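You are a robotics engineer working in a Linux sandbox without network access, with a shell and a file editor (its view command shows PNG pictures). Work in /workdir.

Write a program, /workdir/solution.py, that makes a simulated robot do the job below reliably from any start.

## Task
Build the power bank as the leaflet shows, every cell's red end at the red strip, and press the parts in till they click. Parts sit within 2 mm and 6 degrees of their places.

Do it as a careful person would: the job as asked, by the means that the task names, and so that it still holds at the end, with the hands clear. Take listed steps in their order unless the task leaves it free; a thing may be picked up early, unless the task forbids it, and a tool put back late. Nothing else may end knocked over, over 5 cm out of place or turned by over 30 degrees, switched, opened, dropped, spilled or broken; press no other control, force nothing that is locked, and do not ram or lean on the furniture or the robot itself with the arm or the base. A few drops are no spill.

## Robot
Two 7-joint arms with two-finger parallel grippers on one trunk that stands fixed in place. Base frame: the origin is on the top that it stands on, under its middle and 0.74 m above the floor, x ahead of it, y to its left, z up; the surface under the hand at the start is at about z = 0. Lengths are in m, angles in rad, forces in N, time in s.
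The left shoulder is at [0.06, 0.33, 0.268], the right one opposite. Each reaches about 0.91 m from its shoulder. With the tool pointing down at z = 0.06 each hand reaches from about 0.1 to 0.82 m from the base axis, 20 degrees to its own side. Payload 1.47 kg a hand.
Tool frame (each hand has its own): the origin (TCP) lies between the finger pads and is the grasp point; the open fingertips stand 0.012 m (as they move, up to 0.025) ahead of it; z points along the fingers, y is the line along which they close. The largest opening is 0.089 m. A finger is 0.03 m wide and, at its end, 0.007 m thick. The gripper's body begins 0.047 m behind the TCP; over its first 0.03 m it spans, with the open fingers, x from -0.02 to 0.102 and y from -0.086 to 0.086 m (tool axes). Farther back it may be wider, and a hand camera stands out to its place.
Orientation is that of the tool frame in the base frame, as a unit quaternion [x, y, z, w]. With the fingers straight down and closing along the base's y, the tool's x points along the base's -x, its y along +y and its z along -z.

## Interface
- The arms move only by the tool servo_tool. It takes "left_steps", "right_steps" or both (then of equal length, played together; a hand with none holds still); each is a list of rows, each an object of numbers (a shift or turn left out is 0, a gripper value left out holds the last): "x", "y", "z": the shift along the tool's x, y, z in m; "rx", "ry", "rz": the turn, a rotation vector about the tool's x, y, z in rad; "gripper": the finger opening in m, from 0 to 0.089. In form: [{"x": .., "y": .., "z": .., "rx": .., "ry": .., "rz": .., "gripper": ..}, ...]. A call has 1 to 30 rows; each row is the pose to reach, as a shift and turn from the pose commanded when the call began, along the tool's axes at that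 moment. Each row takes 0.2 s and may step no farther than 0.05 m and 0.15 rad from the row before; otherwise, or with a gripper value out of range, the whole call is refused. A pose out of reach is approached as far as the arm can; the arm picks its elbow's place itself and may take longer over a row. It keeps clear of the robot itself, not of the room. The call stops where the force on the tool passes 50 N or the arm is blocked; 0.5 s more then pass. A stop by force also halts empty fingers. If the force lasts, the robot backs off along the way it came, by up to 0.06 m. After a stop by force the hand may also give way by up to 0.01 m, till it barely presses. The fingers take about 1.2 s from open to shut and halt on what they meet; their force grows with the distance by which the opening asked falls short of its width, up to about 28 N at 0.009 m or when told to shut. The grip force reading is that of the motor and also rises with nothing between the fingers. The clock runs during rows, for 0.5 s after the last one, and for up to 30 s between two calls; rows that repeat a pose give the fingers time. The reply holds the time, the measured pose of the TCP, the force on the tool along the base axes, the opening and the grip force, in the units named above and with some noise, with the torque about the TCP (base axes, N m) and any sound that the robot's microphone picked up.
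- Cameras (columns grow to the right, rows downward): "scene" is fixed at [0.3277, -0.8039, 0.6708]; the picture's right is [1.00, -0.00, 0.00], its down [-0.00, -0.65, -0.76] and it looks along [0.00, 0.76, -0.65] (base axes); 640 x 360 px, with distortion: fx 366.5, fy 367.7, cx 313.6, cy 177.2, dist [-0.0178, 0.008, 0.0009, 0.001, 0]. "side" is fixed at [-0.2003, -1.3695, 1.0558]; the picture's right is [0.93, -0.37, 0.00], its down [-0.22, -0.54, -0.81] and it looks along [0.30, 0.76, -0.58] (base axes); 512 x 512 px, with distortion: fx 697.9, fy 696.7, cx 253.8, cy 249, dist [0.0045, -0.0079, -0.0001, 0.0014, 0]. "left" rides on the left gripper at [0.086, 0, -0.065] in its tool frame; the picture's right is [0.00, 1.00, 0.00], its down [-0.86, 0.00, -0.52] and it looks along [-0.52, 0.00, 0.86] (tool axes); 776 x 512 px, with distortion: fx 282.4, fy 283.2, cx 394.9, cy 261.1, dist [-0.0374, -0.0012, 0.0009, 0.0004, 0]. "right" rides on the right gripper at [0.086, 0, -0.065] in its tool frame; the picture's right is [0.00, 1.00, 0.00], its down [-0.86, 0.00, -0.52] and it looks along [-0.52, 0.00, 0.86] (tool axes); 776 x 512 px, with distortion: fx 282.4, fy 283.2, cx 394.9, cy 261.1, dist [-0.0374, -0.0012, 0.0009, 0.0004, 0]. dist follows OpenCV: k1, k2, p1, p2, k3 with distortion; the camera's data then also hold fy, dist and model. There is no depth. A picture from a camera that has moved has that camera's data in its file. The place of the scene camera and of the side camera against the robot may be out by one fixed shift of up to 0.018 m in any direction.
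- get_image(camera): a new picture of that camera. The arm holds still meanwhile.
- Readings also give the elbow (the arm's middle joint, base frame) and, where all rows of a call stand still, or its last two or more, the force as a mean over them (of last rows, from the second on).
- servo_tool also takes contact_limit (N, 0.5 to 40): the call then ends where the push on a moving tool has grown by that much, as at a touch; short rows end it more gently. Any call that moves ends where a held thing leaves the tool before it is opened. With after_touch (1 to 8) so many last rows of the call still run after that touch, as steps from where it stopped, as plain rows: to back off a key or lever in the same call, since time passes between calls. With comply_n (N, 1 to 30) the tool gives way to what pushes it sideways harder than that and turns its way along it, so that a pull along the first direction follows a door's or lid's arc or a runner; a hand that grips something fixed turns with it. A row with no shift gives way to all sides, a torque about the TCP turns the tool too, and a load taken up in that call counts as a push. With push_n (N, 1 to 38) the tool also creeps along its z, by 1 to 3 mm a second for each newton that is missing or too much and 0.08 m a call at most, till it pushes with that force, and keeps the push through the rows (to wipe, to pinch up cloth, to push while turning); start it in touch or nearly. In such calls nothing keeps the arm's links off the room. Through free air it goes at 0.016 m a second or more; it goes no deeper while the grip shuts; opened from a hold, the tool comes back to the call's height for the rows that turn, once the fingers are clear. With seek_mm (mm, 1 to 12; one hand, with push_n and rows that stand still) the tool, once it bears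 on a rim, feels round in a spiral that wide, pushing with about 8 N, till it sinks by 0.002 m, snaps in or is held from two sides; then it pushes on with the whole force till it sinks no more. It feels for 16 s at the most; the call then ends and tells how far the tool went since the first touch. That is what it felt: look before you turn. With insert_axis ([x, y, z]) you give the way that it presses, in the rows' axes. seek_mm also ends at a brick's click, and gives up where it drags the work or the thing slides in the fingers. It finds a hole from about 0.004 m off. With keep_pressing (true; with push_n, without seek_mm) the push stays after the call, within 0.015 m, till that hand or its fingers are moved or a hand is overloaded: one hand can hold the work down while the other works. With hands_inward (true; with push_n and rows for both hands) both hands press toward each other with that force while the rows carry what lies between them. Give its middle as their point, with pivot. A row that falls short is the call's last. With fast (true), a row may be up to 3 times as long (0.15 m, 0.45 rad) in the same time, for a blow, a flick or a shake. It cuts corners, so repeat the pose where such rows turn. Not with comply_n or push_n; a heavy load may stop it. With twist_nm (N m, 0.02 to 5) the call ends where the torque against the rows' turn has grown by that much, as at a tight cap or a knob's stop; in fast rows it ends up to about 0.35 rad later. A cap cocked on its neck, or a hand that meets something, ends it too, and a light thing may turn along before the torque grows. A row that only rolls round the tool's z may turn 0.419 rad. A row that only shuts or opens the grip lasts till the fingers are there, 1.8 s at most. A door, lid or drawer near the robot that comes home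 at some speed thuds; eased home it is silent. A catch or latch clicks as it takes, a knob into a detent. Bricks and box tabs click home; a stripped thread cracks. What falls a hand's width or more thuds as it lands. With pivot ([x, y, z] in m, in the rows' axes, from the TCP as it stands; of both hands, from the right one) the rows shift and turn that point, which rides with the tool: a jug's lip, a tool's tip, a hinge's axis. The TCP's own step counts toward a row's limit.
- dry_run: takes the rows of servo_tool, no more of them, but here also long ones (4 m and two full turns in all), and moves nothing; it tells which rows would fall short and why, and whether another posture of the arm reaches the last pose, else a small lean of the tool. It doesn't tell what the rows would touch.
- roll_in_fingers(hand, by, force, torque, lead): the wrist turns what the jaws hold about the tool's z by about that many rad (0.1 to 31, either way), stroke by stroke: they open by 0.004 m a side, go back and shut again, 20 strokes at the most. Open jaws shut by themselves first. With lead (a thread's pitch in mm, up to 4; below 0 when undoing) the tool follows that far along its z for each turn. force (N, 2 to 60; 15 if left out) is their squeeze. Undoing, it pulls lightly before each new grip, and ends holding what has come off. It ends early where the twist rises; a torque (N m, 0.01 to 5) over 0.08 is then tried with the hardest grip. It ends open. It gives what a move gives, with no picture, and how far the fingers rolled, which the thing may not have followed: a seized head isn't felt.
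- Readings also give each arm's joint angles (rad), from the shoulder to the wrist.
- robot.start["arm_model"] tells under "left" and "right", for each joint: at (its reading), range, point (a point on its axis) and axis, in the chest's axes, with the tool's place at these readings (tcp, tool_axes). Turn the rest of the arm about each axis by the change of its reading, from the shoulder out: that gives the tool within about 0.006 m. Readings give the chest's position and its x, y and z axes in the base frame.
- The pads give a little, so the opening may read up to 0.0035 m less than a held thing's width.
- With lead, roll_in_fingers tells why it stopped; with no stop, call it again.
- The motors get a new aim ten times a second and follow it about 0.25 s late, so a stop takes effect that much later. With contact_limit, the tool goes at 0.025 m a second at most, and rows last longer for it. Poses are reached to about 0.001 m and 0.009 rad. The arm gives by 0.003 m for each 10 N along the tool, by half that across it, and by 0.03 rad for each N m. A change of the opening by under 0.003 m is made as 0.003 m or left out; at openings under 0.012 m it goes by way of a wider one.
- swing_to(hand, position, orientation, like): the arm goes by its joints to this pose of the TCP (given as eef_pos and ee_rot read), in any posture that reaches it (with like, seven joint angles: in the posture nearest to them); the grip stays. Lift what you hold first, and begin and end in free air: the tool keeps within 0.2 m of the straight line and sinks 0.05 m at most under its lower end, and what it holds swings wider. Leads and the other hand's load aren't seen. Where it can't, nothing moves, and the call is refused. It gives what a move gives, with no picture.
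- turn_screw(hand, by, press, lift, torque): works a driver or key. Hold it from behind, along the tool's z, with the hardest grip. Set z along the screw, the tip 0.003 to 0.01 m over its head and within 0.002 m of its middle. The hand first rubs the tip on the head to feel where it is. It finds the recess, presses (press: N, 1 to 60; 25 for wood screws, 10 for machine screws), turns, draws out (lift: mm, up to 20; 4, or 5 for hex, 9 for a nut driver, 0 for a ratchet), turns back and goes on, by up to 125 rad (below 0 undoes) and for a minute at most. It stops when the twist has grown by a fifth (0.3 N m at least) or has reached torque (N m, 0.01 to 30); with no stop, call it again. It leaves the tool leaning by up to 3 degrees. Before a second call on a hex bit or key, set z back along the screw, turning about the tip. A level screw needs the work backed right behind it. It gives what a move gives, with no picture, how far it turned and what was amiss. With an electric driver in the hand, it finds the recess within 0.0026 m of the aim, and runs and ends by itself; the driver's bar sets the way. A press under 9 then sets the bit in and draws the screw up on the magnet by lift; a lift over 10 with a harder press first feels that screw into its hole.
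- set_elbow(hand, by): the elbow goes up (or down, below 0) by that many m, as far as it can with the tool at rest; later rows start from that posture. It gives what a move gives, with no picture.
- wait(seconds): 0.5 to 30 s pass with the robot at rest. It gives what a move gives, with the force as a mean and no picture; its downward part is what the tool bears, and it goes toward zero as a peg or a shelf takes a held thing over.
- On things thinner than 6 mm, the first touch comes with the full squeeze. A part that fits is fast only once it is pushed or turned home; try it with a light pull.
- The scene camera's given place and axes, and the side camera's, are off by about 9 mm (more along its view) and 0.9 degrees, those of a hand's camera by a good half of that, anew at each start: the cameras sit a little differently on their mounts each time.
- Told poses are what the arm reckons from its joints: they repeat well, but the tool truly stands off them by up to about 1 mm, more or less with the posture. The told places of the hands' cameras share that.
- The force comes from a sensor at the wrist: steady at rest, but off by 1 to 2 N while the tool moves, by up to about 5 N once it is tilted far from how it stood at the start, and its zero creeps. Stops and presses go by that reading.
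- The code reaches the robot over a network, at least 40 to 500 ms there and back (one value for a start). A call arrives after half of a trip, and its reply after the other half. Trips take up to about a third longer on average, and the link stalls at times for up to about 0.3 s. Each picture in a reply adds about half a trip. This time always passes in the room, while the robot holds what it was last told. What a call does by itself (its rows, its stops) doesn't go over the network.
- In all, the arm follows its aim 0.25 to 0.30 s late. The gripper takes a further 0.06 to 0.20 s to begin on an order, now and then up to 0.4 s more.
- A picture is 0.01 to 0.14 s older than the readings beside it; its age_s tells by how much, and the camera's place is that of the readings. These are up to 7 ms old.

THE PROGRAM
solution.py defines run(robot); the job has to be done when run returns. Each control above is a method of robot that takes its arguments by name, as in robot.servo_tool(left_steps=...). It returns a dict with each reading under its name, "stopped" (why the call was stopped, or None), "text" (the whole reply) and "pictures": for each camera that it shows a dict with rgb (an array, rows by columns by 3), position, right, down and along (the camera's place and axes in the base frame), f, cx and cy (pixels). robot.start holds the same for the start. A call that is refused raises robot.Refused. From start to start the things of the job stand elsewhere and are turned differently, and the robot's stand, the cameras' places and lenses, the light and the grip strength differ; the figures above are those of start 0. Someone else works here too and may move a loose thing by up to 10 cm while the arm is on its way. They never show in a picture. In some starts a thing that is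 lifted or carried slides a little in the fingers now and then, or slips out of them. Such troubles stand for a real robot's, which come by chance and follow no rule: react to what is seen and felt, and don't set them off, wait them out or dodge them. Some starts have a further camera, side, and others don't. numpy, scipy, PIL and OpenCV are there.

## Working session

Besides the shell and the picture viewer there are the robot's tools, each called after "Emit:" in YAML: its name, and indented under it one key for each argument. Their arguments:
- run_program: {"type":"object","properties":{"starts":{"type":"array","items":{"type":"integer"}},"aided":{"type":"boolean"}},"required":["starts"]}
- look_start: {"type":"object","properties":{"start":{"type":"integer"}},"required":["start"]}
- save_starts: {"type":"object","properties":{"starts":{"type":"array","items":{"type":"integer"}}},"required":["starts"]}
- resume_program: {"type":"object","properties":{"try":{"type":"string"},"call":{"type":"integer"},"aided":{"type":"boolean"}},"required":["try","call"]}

Start 0 reads:
clock: 0.0
left_eef_pos: [0.3731, 0.273, 0.337]
left_ee_rot: [0.001, 1.0, 0.0, 0.0]
left_wrist_force: [0.0, 0.0, 0.0]
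left_ft_torque: [0.0, 0.0, 0.0]
left_opening: 0.0888
left_gripper_force: 0.1
left_joint angles: [1.147, -0.754, -0.644, 2.206, -0.424, 1.578, -2.501]
left_elbow: [0.0191, 0.498, 0.51]
right_eef_pos: [0.385, -0.0736, 0.2895]
right_ee_rot: [0.0, 1.0, 0.0, 0.0]
right_wrist_force: [0.0, 0.0, 0.0]
right_ft_torque: [0.0, 0.0, 0.0]
right_opening: 0.0888
right_gripper_force: 0.0
right_joint angles: [0.689, -0.218, -0.019, 2.094, -0.005, 1.265, -2.468]
right_elbow: [0.051, -0.3379, 0.5649]
chest position: [0.0003, -0.0001, 0.268]
chest axes: [[1.0, -0.0002, 0.0], [0.0002, 1.0, 0.0], [0.0, 0.0, 1.0]]
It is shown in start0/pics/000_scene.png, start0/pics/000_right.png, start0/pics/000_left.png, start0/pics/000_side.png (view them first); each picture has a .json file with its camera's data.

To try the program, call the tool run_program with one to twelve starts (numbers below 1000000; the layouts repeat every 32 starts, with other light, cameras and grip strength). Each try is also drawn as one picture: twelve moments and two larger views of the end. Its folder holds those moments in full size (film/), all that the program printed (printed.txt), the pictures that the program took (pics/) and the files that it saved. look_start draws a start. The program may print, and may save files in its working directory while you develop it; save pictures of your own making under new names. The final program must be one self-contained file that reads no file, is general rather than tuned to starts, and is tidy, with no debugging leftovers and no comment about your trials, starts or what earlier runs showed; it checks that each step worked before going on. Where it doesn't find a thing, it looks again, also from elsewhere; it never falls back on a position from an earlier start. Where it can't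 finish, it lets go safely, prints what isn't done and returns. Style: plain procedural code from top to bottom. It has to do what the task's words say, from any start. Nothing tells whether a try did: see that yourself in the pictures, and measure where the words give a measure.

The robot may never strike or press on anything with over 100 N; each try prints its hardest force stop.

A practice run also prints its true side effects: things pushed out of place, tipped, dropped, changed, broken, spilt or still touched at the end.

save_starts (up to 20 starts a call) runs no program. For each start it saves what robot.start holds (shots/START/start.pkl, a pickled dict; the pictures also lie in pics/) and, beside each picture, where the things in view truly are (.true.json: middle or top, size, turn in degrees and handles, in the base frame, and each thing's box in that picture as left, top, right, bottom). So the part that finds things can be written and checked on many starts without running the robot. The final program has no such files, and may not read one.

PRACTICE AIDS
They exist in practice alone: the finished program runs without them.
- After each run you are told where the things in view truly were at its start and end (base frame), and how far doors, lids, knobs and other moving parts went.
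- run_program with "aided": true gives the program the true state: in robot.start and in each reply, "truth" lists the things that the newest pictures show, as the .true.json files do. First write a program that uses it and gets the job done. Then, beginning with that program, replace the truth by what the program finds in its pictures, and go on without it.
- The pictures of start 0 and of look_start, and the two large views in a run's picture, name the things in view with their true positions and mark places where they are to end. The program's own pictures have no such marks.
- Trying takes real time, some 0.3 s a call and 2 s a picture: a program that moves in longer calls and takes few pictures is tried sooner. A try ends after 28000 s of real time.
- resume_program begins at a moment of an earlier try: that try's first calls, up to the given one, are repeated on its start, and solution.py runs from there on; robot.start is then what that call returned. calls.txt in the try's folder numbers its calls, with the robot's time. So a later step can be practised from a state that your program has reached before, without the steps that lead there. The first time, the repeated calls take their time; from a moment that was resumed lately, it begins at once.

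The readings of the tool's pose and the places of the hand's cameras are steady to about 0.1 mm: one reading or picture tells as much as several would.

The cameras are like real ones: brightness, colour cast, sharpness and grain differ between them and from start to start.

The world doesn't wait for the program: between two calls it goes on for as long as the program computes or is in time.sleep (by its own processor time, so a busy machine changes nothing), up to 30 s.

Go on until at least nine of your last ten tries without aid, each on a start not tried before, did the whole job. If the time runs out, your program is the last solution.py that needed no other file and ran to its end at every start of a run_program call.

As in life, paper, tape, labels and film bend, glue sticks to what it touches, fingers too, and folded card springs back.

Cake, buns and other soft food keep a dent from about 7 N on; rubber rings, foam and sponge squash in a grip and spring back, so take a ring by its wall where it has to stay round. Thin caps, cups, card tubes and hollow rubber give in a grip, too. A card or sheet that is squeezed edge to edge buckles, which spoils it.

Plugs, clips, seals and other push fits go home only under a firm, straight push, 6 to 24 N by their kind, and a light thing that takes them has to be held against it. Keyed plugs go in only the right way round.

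```bash
cd /workdir; ls -laR . | head -50; for f in start0/pics/*.json; do echo $f; cat $f; echo; done; nproc; free -g; python3 -c "import cv2, numpy, scipy; print(cv2.__version__, numpy.__version__, scipy.__version__)"
```

```text
.:
total 16
drwxr-xr-x  4 agent agent 4096 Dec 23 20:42 .
drwxr-xr-x 22 root  root  4096 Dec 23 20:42 ..
drwxr-xr-x  2 agent agent 4096 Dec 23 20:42 pics
drwxr-xr-x  3 agent agent 4096 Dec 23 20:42 start0

./pics:
total 8
drwxr-xr-x 2 agent agent 4096 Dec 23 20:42 .
drwxr-xr-x 4 agent agent 4096 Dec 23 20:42 ..

./start0:
total 12
drwxr-xr-x 3 agent agent 4096 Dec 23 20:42 .
drwxr-xr-x 4 agent agent 4096 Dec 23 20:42 ..
drwxr-xr-x 2 agent agent 4096 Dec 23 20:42 pics

./start0/pics:
total 1836
drwxr-xr-x 2 agent agent   4096 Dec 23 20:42 .
drwxr-xr-x 3 agent agent   4096 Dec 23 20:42 ..
-rw-r--r-- 1 agent agent    274 Jan  1  1970 000_left.json
-rw-r--r-- 1 agent agent 584230 Jan  1  1970 000_left.png
-rw-r--r-- 1 agent agent    274 Jan  1  1970 000_right.json
-rw-r--r-- 1 agent agent 553914 Jan  1  1970 000_right.png
-rw-r--r-- 1 agent agent    271 Jan  1  1970 000_scene.json
-rw-r--r-- 1 agent agent 351831 Jan  1  1970 000_scene.png
-rw-r--r-- 1 agent agent    276 Jan  1  1970 000_side.json
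-rw-r--r-- 1 agent agent 357088 Jan  1  1970 000_side.png
start0/pics/000_left.json
{"position": [0.2857, 0.2732, 0.4015], "right": [0.0012, 1.0, 0.0012], "down": [0.8556, -0.0017, 0.5176], "along": [0.5176, 0.0003, -0.8556], "f": 282.4, "cx": 394.9, "cy": 261.1, "fy": 283.2, "dist": [-0.0374, -0.0012, 0.0009, 0.0004, 0], "model": "radial", "age_s": 0.044}
start0/pics/000_right.json
{"position": [0.2993, -0.0732, 0.3541], "right": [0.0002, 1.0, 0.0011], "down": [0.8558, -0.0008, 0.5173], "along": [0.5173, 0.0008, -0.8558], "f": 282.4, "cx": 394.9, "cy": 261.1, "fy": 283.2, "dist": [-0.0374, -0.0012, 0.0009, 0.0004, 0], "model": "radial", "age_s": 0.03}
start0/pics/000_scene.json
{"position": [0.3277, -0.8039, 0.6708], "right": [1.0, -0.0046, 0.0], "down": [-0.003, -0.6478, -0.7618], "along": [0.0035, 0.7618, -0.6479], "f": 366.5, "cx": 313.6, "cy": 177.2, "fy": 367.7, "dist": [-0.0178, 0.008, 0.0009, 0.001, 0], "model": "radial", "age_s": 0.042}
start0/pics/000_side.json
{"position": [-0.2003, -1.3695, 1.0558], "right": [0.929, -0.3701, 0.0], "down": [-0.2153, -0.5405, -0.8133], "along": [0.301, 0.7556, -0.5818], "f": 697.9, "cx": 253.8, "cy": 249.0, "fy": 696.7, "dist": [0.0045, -0.0079, -0.0001, 0.0014, 0], "model": "radial", "age_s": 0.04}
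2
               total        used        free      shared  buff/cache   available
Mem:               3           0           3           0           0           3
Swap:              0           0           0
4.12.0 2.3.5 1.16.1
```

View /workdir/start0/pics/000_scene.png

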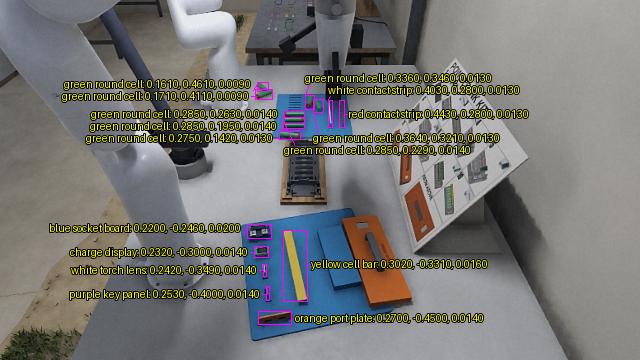

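View /workdir/start0/pics/000_right.png

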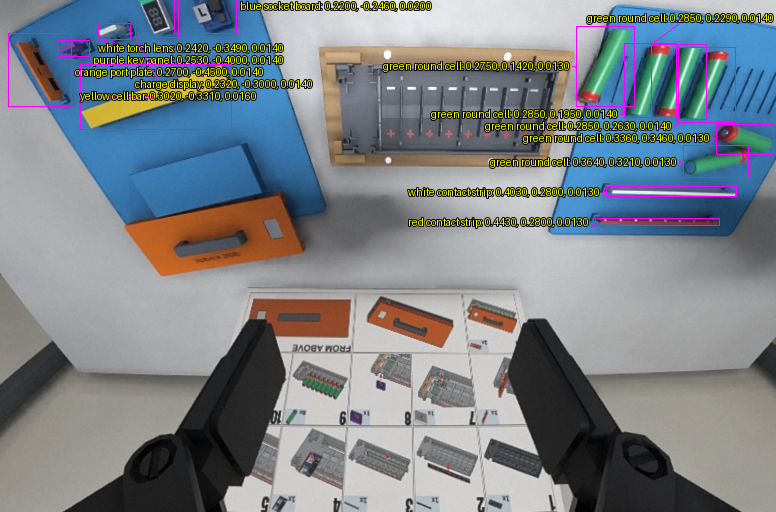

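View /workdir/start0/pics/000_left.png

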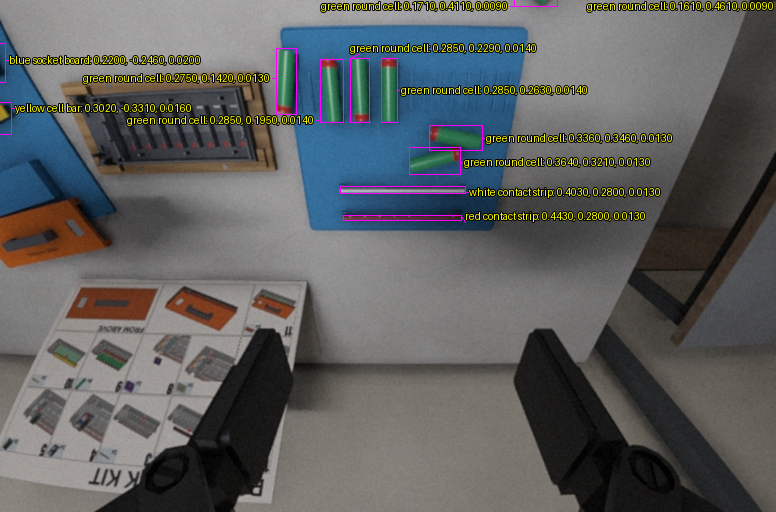

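View /workdir/start0/pics/000_side.png

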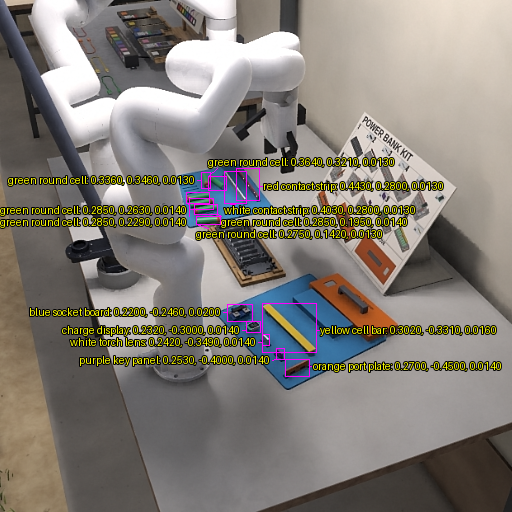

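Emit:
save_starts:
  starts: [0,1,2,3,4,5,6,7,8,9,10,11,12,13,14,15]

```text
shots/0: start.pkl, pics/000_scene.true.json, pics/000_right.true.json, pics/000_left.true.json, pics/000_side.true.json
shots/1: start.pkl, pics/000_scene.true.json, pics/000_right.true.json, pics/000_left.true.json, pics/000_side.true.json
shots/2: start.pkl, pics/000_scene.true.json, pics/000_right.true.json, pics/000_left.true.json, pics/000_side.true.json
shots/3: start.pkl, pics/000_scene.true.json, pics/000_right.true.json, pics/000_left.true.json, pics/000_side.true.json
shots/4: start.pkl, pics/000_scene.true.json, pics/000_right.true.json, pics/000_left.true.json, pics/000_side.true.json
shots/5: start.pkl, pics/000_scene.true.json, pics/000_right.true.json, pics/000_left.true.json, pics/000_side.true.json
shots/6: start.pkl, pics/000_scene.true.json, pics/000_right.true.json, pics/000_left.true.json, pics/000_side.true.json
shots/7: start.pkl, pics/000_scene.true.json, pics/000_right.true.json, pics/000_left.true.json, pics/000_side.true.json
shots/8: start.pkl, pics/000_scene.true.json, pics/000_right.true.json, pics/000_left.true.json, pics/000_side.true.json
shots/9: start.pkl, pics/000_scene.true.json, pics/000_right.true.json, pics/000_left.true.json, pics/000_side.true.json
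shots/10: start.pkl, pics/000_scene.true.json, pics/000_right.true.json, pics/000_left.true.json, pics/000_side.true.json
shots/11: start.pkl, pics/000_scene.true.json, pics/000_right.true.json, pics/000_left.true.json, pics/000_side.true.json
shots/12: start.pkl, pics/000_scene.true.json, pics/000_right.true.json, pics/000_left.true.json, pics/000_side.true.json
shots/13: start.pkl, pics/000_scene.true.json, pics/000_right.true.json, pics/000_left.true.json, pics/000_side.true.json
shots/14: start.pkl, pics/000_scene.true.json, pics/000_right.true.json, pics/000_left.true.json, pics/000_side.true.json
shots/15: start.pkl, pics/000_scene.true.json, pics/000_right.true.json, pics/000_left.true.json, pics/000_side.true.json
```

```bash
cd /workdir; ls -la shots/0 shots/0/pics; cat shots/0/pics/000_right.true.json; echo; cat shots/0/pics/000_scene.true.json; python3 -c "
import pickle
d=pickle.load(open('shots/0/start.pkl','rb'))
for k,v in d.items():
    if k=='pictures':
        for c,p in v.items(): print(c,{a:(b if a!='rgb' else b.shape) for a,b in p.items()})
    else: print(k,v)
"
```

```text
shots/0:
total 3792
drwxr-xr-x  3 agent agent    4096 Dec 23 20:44 .
drwxr-xr-x 18 agent agent    4096 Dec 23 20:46 ..
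drwxr-xr-x  2 agent agent    4096 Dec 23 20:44 pics
-rw-r--r--  1 agent agent 3867003 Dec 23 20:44 start.pkl

shots/0/pics:
total 1836
drwxr-xr-x 2 agent agent   4096 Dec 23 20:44 .
drwxr-xr-x 3 agent agent   4096 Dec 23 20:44 ..
-rw-r--r-- 1 agent agent    274 Jan  1  1970 000_left.json
-rw-r--r-- 1 agent agent 595701 Jan  1  1970 000_left.png
-rw-r--r-- 1 agent agent   2736 Jan  1  1970 000_left.true.json
-rw-r--r-- 1 agent agent    274 Jan  1  1970 000_right.json
-rw-r--r-- 1 agent agent 549361 Jan  1  1970 000_right.png
-rw-r--r-- 1 agent agent   2785 Jan  1  1970 000_right.true.json
-rw-r--r-- 1 agent agent    271 Jan  1  1970 000_scene.json
-rw-r--r-- 1 agent agent 338156 Jan  1  1970 000_scene.png
-rw-r--r-- 1 agent agent   2857 Jan  1  1970 000_scene.true.json
-rw-r--r-- 1 agent agent    276 Jan  1  1970 000_side.json
-rw-r--r-- 1 agent agent 347527 Jan  1  1970 000_side.png
-rw-r--r-- 1 agent agent   2805 Jan  1  1970 000_side.true.json
{"time_s": 0.0, "things": [{"name": "red contact strip", "centre": [0.443, 0.28, 0.013], "size": [0.17, 0.004, 0.017], "yaw": -90.0, "tilt": 0, "foot_top_z": [0.004, 0.021], "box": [595, 218, 719, 225]}, {"name": "white contact strip", "centre": [0.403, 0.28, 0.013], "size": [0.17, 0.004, 0.017], "yaw": -90.0, "tilt": 0, "foot_top_z": [0.004, 0.021], "box": [606, 186, 736, 196]}, {"name": "orange port plate", "centre": [0.27, -0.45, 0.014], "size": [0.003, 0.058, 0.019], "yaw": -78.0, "tilt": 0, "foot_top_z": [0.004, 0.023], "box": [8, 33, 71, 106]}, {"name": "white torch lens", "centre": [0.242, -0.349, 0.014], "size": [0.02, 0.004, 0.019], "yaw": -78.0, "tilt": 0, "foot_top_z": [0.004, 0.023], "box": [98, 23, 130, 39]}, {"name": "purple key panel", "centre": [0.253, -0.4, 0.014], "size": [0.02, 0.004, 0.019], "yaw": -78.0, "tilt":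 0, "foot_top_z": [0.004, 0.023], "box": [57, 40, 89, 56]}, {"name": "green round cell", "centre": [0.161, 0.461, 0.009], "size": [0.018, 0.065, 0.018], "yaw": 31.0, "tilt": 0, "foot_top_z": [0.0, 0.018]}, {"name": "green round cell", "centre": [0.171, 0.411, 0.009], "size": [0.018, 0.065, 0.018], "yaw": 131.0, "tilt": 3, "foot_top_z": [0.0, 0.019]}, {"name": "green round cell", "centre": [0.336, 0.346, 0.013], "size": [0.018, 0.065, 0.018], "yaw": -10.0, "tilt": 146, "foot_top_z": [0.0, 0.026], "box": [716, 124, 773, 154]}, {"name": "green round cell", "centre": [0.364, 0.321, 0.013], "size": [0.018, 0.065, 0.018], "yaw": 15.0, "tilt": 11, "foot_top_z": [0.002, 0.024], "box": [683, 145, 748, 177]}, {"name": "green round cell", "centre": [0.285, 0.263, 0.014], "size": [0.018, 0.065, 0.018], "yaw": 90.0, "tilt": 0, "foot_top_z": [0.004, 0.023], "box": [678, 47, 735, 122]}, {"name": "green round cell", "centre": [0.285, 0.229, 0.014], "size": [0.018, 0.065, 0.018], "yaw": -90.0, "tilt": 0, "foot_top_z": [0.004, 0.023], "box": [651, 44, 706, 119]}, {"name": "green round cell", "centre": [0.285, 0.195, 0.014], "size": [0.018, 0.065, 0.018], "yaw": 90.0, "tilt": 0, "foot_top_z": [0.004, 0.023], "box": [624, 43, 676, 117]}, {"name": "green round cell", "centre": [0.275, 0.142, 0.013], "size": [0.018, 0.065, 0.018], "yaw": -104.0, "tilt": 11, "foot_top_z": [0.002, 0.024], "box": [576, 26, 634, 106]}, {"name": "blue socket board", "centre": [0.22, -0.246, 0.02], "size": [0.028, 0.05, 0.011], "yaw": -78.0, "tilt": 0, "foot_top_z": [0.014, 0.025], "box": [174, -40, 236, 33]}, {"name": "charge display", "centre": [0.232, -0.3, 0.014], "size": [0.018, 0.028, 0.008], "yaw": -78.0, "tilt": 0, "foot_top_z": [0.01, 0.018], "box": [135, -9, 178, 37]}, {"name": "yellow cell bar", "centre":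 [0.302, -0.331, 0.016], "size": [0.176, 0.018, 0.003], "yaw": -78.0, "tilt": 0, "foot_top_z": [0.014, 0.017], "box": [80, 64, 231, 129]}]}
{"time_s": 0.0, "things": [{"name": "red contact strip", "centre": [0.443, 0.28, 0.013], "size": [0.17, 0.004, 0.017], "yaw": -90.0, "tilt": 0, "foot_top_z": [0.004, 0.021], "box": [339, 100, 344, 127]}, {"name": "white contact strip", "centre": [0.403, 0.28, 0.013], "size": [0.17, 0.004, 0.017], "yaw": -90.0, "tilt": 0, "foot_top_z": [0.004, 0.021], "box": [328, 100, 332, 127]}, {"name": "orange port plate", "centre": [0.27, -0.45, 0.014], "size": [0.003, 0.058, 0.019], "yaw": -78.0, "tilt": 0, "foot_top_z": [0.004, 0.023], "box": [258, 311, 291, 324]}, {"name": "white torch lens", "centre": [0.242, -0.349, 0.014], "size": [0.02, 0.004, 0.019], "yaw": -78.0, "tilt": 0, "foot_top_z": [0.004, 0.023], "box": [263, 264, 266, 276]}, {"name": "purple key panel", "centre": [0.253, -0.4, 0.014], "size": [0.02, 0.004, 0.019], "yaw": -78.0, "tilt": 0, "foot_top_z": [0.004, 0.023], "box": [266, 286, 269, 300]}, {"name": "green round cell", "centre": [0.161, 0.461, 0.009], "size": [0.018, 0.065, 0.018], "yaw": 31.0, "tilt": 0, "foot_top_z": [0.0, 0.018], "box": [257, 82, 268, 91]}, {"name": "green round cell", "centre": [0.171, 0.411, 0.009], "size": [0.018, 0.065, 0.018], "yaw": 131.0, "tilt": 3, "foot_top_z": [0.0, 0.019], "box": [255, 89, 272, 99]}, {"name": "green round cell", "centre": [0.336, 0.346, 0.013], "size": [0.018, 0.065, 0.018], "yaw": -10.0, "tilt": 146, "foot_top_z": [0.0, 0.026], "box": [305, 95, 314, 109]}, {"name": "green round cell", "centre": [0.364, 0.321, 0.013], "size": [0.018, 0.065, 0.018], "yaw": 15.0, "tilt": 11, "foot_top_z": [0.002, 0.024], "box": [313, 99, 323, 112]}, {"name": "green round cell", "centre": [0.285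, 0.263, 0.014], "size": [0.018, 0.065, 0.018], "yaw": 90.0, "tilt": 0, "foot_top_z": [0.004, 0.023], "box": [284, 111, 304, 117]}, {"name": "green round cell", "centre": [0.285, 0.229, 0.014], "size": [0.018, 0.065, 0.018], "yaw": -90.0, "tilt": 0, "foot_top_z": [0.004, 0.023], "box": [284, 117, 304, 123]}, {"name": "green round cell", "centre": [0.285, 0.195, 0.014], "size": [0.018, 0.065, 0.018], "yaw": 90.0, "tilt": 0, "foot_top_z": [0.004, 0.023], "box": [283, 123, 304, 128]}, {"name": "green round cell", "centre": [0.275, 0.142, 0.013], "size": [0.018, 0.065, 0.018], "yaw": -104.0, "tilt": 11, "foot_top_z": [0.002, 0.024], "box": [279, 131, 300, 139]}, {"name": "blue socket board", "centre": [0.22, -0.246, 0.02], "size": [0.028, 0.05, 0.011], "yaw": -78.0, "tilt": 0, "foot_top_z": [0.014, 0.025], "box": [247, 224, 271, 238]}, {"name": "charge display", "centre": [0.232, -0.3, 0.014], "size": [0.018, 0.028, 0.008], "yaw": -78.0, "tilt": 0, "foot_top_z": [0.01, 0.018], "box": [254, 246, 268, 257]}, {"name": "yellow cell bar", "centre": [0.302, -0.331, 0.016], "size": [0.176, 0.018, 0.003], "yaw": -78.0, "tilt": 0, "foot_top_z": [0.014, 0.017], "box": [283, 230, 307, 301]}]}stopped None
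text clock: 0.0
left_eef_pos: [0.3731, 0.273, 0.337]
left_ee_rot: [0.001, 1.0, 0.0, 0.0]
left_wrist_force: [0.0, 0.0, 0.0]
left_ft_torque: [0.0, 0.0, 0.0]
left_opening: 0.0888
left_gripper_force: 0.1
left_joint angles: [1.147, -0.754, -0.644, 2.206, -0.424, 1.578, -2.501]
left_elbow: [0.0191, 0.498, 0.51]
right_eef_pos: [0.385, -0.0736, 0.2895]
right_ee_rot: [0.0, 1.0, 0.0, 0.0]
right_wrist_force: [0.0, 0.0, 0.0]
right_ft_torque: [0.0, 0.0, 0.0]
right_opening: 0.0888
right_gripper_force: 0.0
right_joint angles: [0.689, -0.218, -0.019, 2.094, -0.005, 1.265, -2.468]
right_elbow: [0.051, -0.3379, 0.5649]
chest position: [0.0003, -0.0001, 0.268]
chest axes: [[1.0, -0.0002, 0.0], [0.0002, 1.0, 0.0], [0.0, 0.0, 1.0]]
clock 0.0
left_eef_pos [0.3731, 0.273, 0.337]
left_ee_rot [0.001, 1.0, 0.0, 0.0]
left_wrist_force [0.0, 0.0, 0.0]
left_ft_torque [0.0, 0.0, 0.0]
left_opening 0.0888
left_gripper_force 0.1
left_joint angles [1.147, -0.754, -0.644, 2.206, -0.424, 1.578, -2.501]
left_elbow [0.0191, 0.498, 0.51]
right_eef_pos [0.385, -0.0736, 0.2895]
right_ee_rot [0.0, 1.0, 0.0, 0.0]
right_wrist_force [0.0, 0.0, 0.0]
right_ft_torque [0.0, 0.0, 0.0]
right_opening 0.0888
right_gripper_force 0.0
right_joint angles [0.689, -0.218, -0.019, 2.094, -0.005, 1.265, -2.468]
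right_elbow [0.051, -0.3379, 0.5649]
chest position [0.0003, -0.0001, 0.268]
chest axes [[1.0, -0.0002, 0.0], [0.0002, 1.0, 0.0], [0.0, 0.0, 1.0]]
scene {'position': array([ 0.3277, -0.8039,  0.6708]), 'right': array([ 1.    , -0.0046,  0.    ]), 'down': array([-0.003 , -0.6478, -0.7618]), 'along': array([ 0.0035,  0.7618, -0.6479]), 'f': 366.5, 'cx': 313.6, 'cy': 177.2, 'fy': 367.7, 'dist': array([-0.0178,  0.008 ,  0.0009,  0.001 ,  0.    ]), 'model': 'radial', 'age_s': 0.042, 'rgb': (360, 640, 3)}
right {'position': array([ 0.2993, -0.0732,  0.3541]), 'right': array([2.0e-04, 1.0e+00, 1.1e-03]), 'down': array([ 8.558e-01, -8.000e-04,  5.173e-01]), 'along': array([ 5.173e-01,  8.000e-04, -8.558e-01]), 'f': 282.4, 'cx': 394.9, 'cy': 261.1, 'fy': 283.2, 'dist': array([-0.0374, -0.0012,  0.0009,  0.0004,  0.    ]), 'model': 'radial', 'age_s': 0.03, 'rgb': (512, 776, 3)}
left {'position': array([0.2857, 0.2732, 0.4015]), 'right': array([0.0012, 1.    , 0.0012]), 'down': array([ 0.8556, -0.0017,  0.5176]), 'along': array([ 5.176e-01,  3.000e-04, -8.556e-01]), 'f': 282.4, 'cx': 394.9, 'cy': 261.1, 'fy': 283.2, 'dist': array([-0.0374, -0.0012,  0.0009,  0.0004,  0.    ]), 'model': 'radial', 'age_s': 0.044, 'rgb': (512, 776, 3)}
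side {'position': array([-0.2003, -1.3695,  1.0558]), 'right': array([ 0.929 , -0.3701,  0.    ]), 'down': array([-0.2153, -0.5405, -0.8133]), 'along': array([ 0.301 ,  0.7556, -0.5818]), 'f': 697.9, 'cx': 253.8, 'cy': 249.0, 'fy': 696.7, 'dist': array([ 0.0045, -0.0079, -0.0001,  0.0014,  0.    ]), 'model': 'radial', 'age_s': 0.04, 'rgb': (512, 512, 3)}
arm_model {'left': {'at': [1.14668, -0.75328, -0.6449, 2.20557, -0.42394, 1.57778, -2.50175], 'range': [[-3.05433, 3.05433], [-2.02458, 2.05949], [-3.05433, 3.05433], [-0.05236, 3.15905], [-3.05433, 3.05433], [-1.65806, 3.10669], [-3.05433, 3.05433]], 'point': [[0.06, 0.33, 0.0], [0.06, 0.33, 0.0], [-0.0225, 0.5127, 0.2138], [0.0189, 0.4978, 0.2425], [0.3119, 0.3187, 0.3157], [0.3119, 0.3187, 0.3157], [0.3729, 0.2732, 0.2188]], 'axis': [[0.0, 0.0, -1.0], [0.9114, 0.4116, 0.0], [0.2815, -0.6234, -0.7294], [0.5479, 0.7285, -0.4112], [-0.8013, 0.5983, -0.0077], [0.5983, 0.8013, 0.0002], [-0.0007, 0.0003, 1.0]], 'slides': [False, False, False, False, False, False, False], 'tcp': [0.373, 0.2732, 0.069], 'tool_axes': [[-1.0, 0.0015, -0.0007], [0.0015, 1.0, -0.0003], [0.0007, -0.0003, -1.0]]}, 'right': {'at': [0.68958, -0.21747, -0.01885, 2.09387, -0.00489, 1.26519, -2.46842], 'range': [[-3.05433, 3.05433], [-2.02458, 2.05949], [-3.05433, 3.05433], [-0.05236, 3.15905], [-3.05433, 3.05433], [-1.65806, 3.10669], [-3.05433, 3.05433]], 'point': [[0.06, -0.33, 0.0], [0.06, -0.33, 0.0], [0.0112, -0.3702, 0.2861], [0.0514, -0.3384, 0.2975], [0.3254, -0.1207, 0.2683], [0.3254, -0.1207, 0.2683], [0.3849, -0.0734, 0.1713]], 'axis': [[0.0, 0.0, 1.0], [-0.6362, 0.7715, 0.0], [-0.1665, -0.1373, 0.9764], [-0.6218, 0.7831, 0.0041], [0.7461, 0.594, -0.3009], [-0.623, 0.7822, -0.0006], [0.0004, -0.0004, -1.0]], 'slides': [False, False, False, False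, False, False, False], 'tcp': [0.3849, -0.0734, 0.0215], 'tool_axes': [[-1.0, 0.0006, -0.0004], [0.0006, 1.0, -0.0004], [0.0004, -0.0004, -1.0]]}}
```

Emit:
save_starts:
  starts: [16,17,18,19,20,21,22,23,24,25,26,27,28,29,30,31]

```text
shots/16: start.pkl, pics/000_scene.true.json, pics/000_right.true.json, pics/000_left.true.json, pics/000_side.true.json
shots/17: start.pkl, pics/000_scene.true.json, pics/000_right.true.json, pics/000_left.true.json, pics/000_side.true.json
shots/18: start.pkl, pics/000_scene.true.json, pics/000_right.true.json, pics/000_left.true.json, pics/000_side.true.json
shots/19: start.pkl, pics/000_scene.true.json, pics/000_right.true.json, pics/000_left.true.json, pics/000_side.true.json
shots/20: start.pkl, pics/000_scene.true.json, pics/000_right.true.json, pics/000_left.true.json, pics/000_side.true.json
shots/21: start.pkl, pics/000_scene.true.json, pics/000_right.true.json, pics/000_left.true.json, pics/000_side.true.json
shots/22: start.pkl, pics/000_scene.true.json, pics/000_right.true.json, pics/000_left.true.json, pics/000_side.true.json
shots/23: start.pkl, pics/000_scene.true.json, pics/000_right.true.json, pics/000_left.true.json, pics/000_side.true.json
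shots/24: start.pkl, pics/000_scene.true.json, pics/000_right.true.json, pics/000_left.true.json, pics/000_side.true.json
shots/25: start.pkl, pics/000_scene.true.json, pics/000_right.true.json, pics/000_left.true.json, pics/000_side.true.json
shots/26: start.pkl, pics/000_scene.true.json, pics/000_right.true.json, pics/000_left.true.json, pics/000_side.true.json
shots/27: start.pkl, pics/000_scene.true.json, pics/000_right.true.json, pics/000_left.true.json, pics/000_side.true.json
shots/28: start.pkl, pics/000_scene.true.json, pics/000_right.true.json, pics/000_left.true.json, pics/000_side.true.json
shots/29: start.pkl, pics/000_scene.true.json, pics/000_right.true.json, pics/000_left.true.json, pics/000_side.true.json
shots/30: start.pkl, pics/000_scene.true.json, pics/000_right.true.json, pics/000_left.true.json, pics/000_side.true.json
shots/31: start.pkl, pics/000_scene.true.json, pics/000_right.true.json, pics/000_left.true.json, pics/000_side.true.json
```

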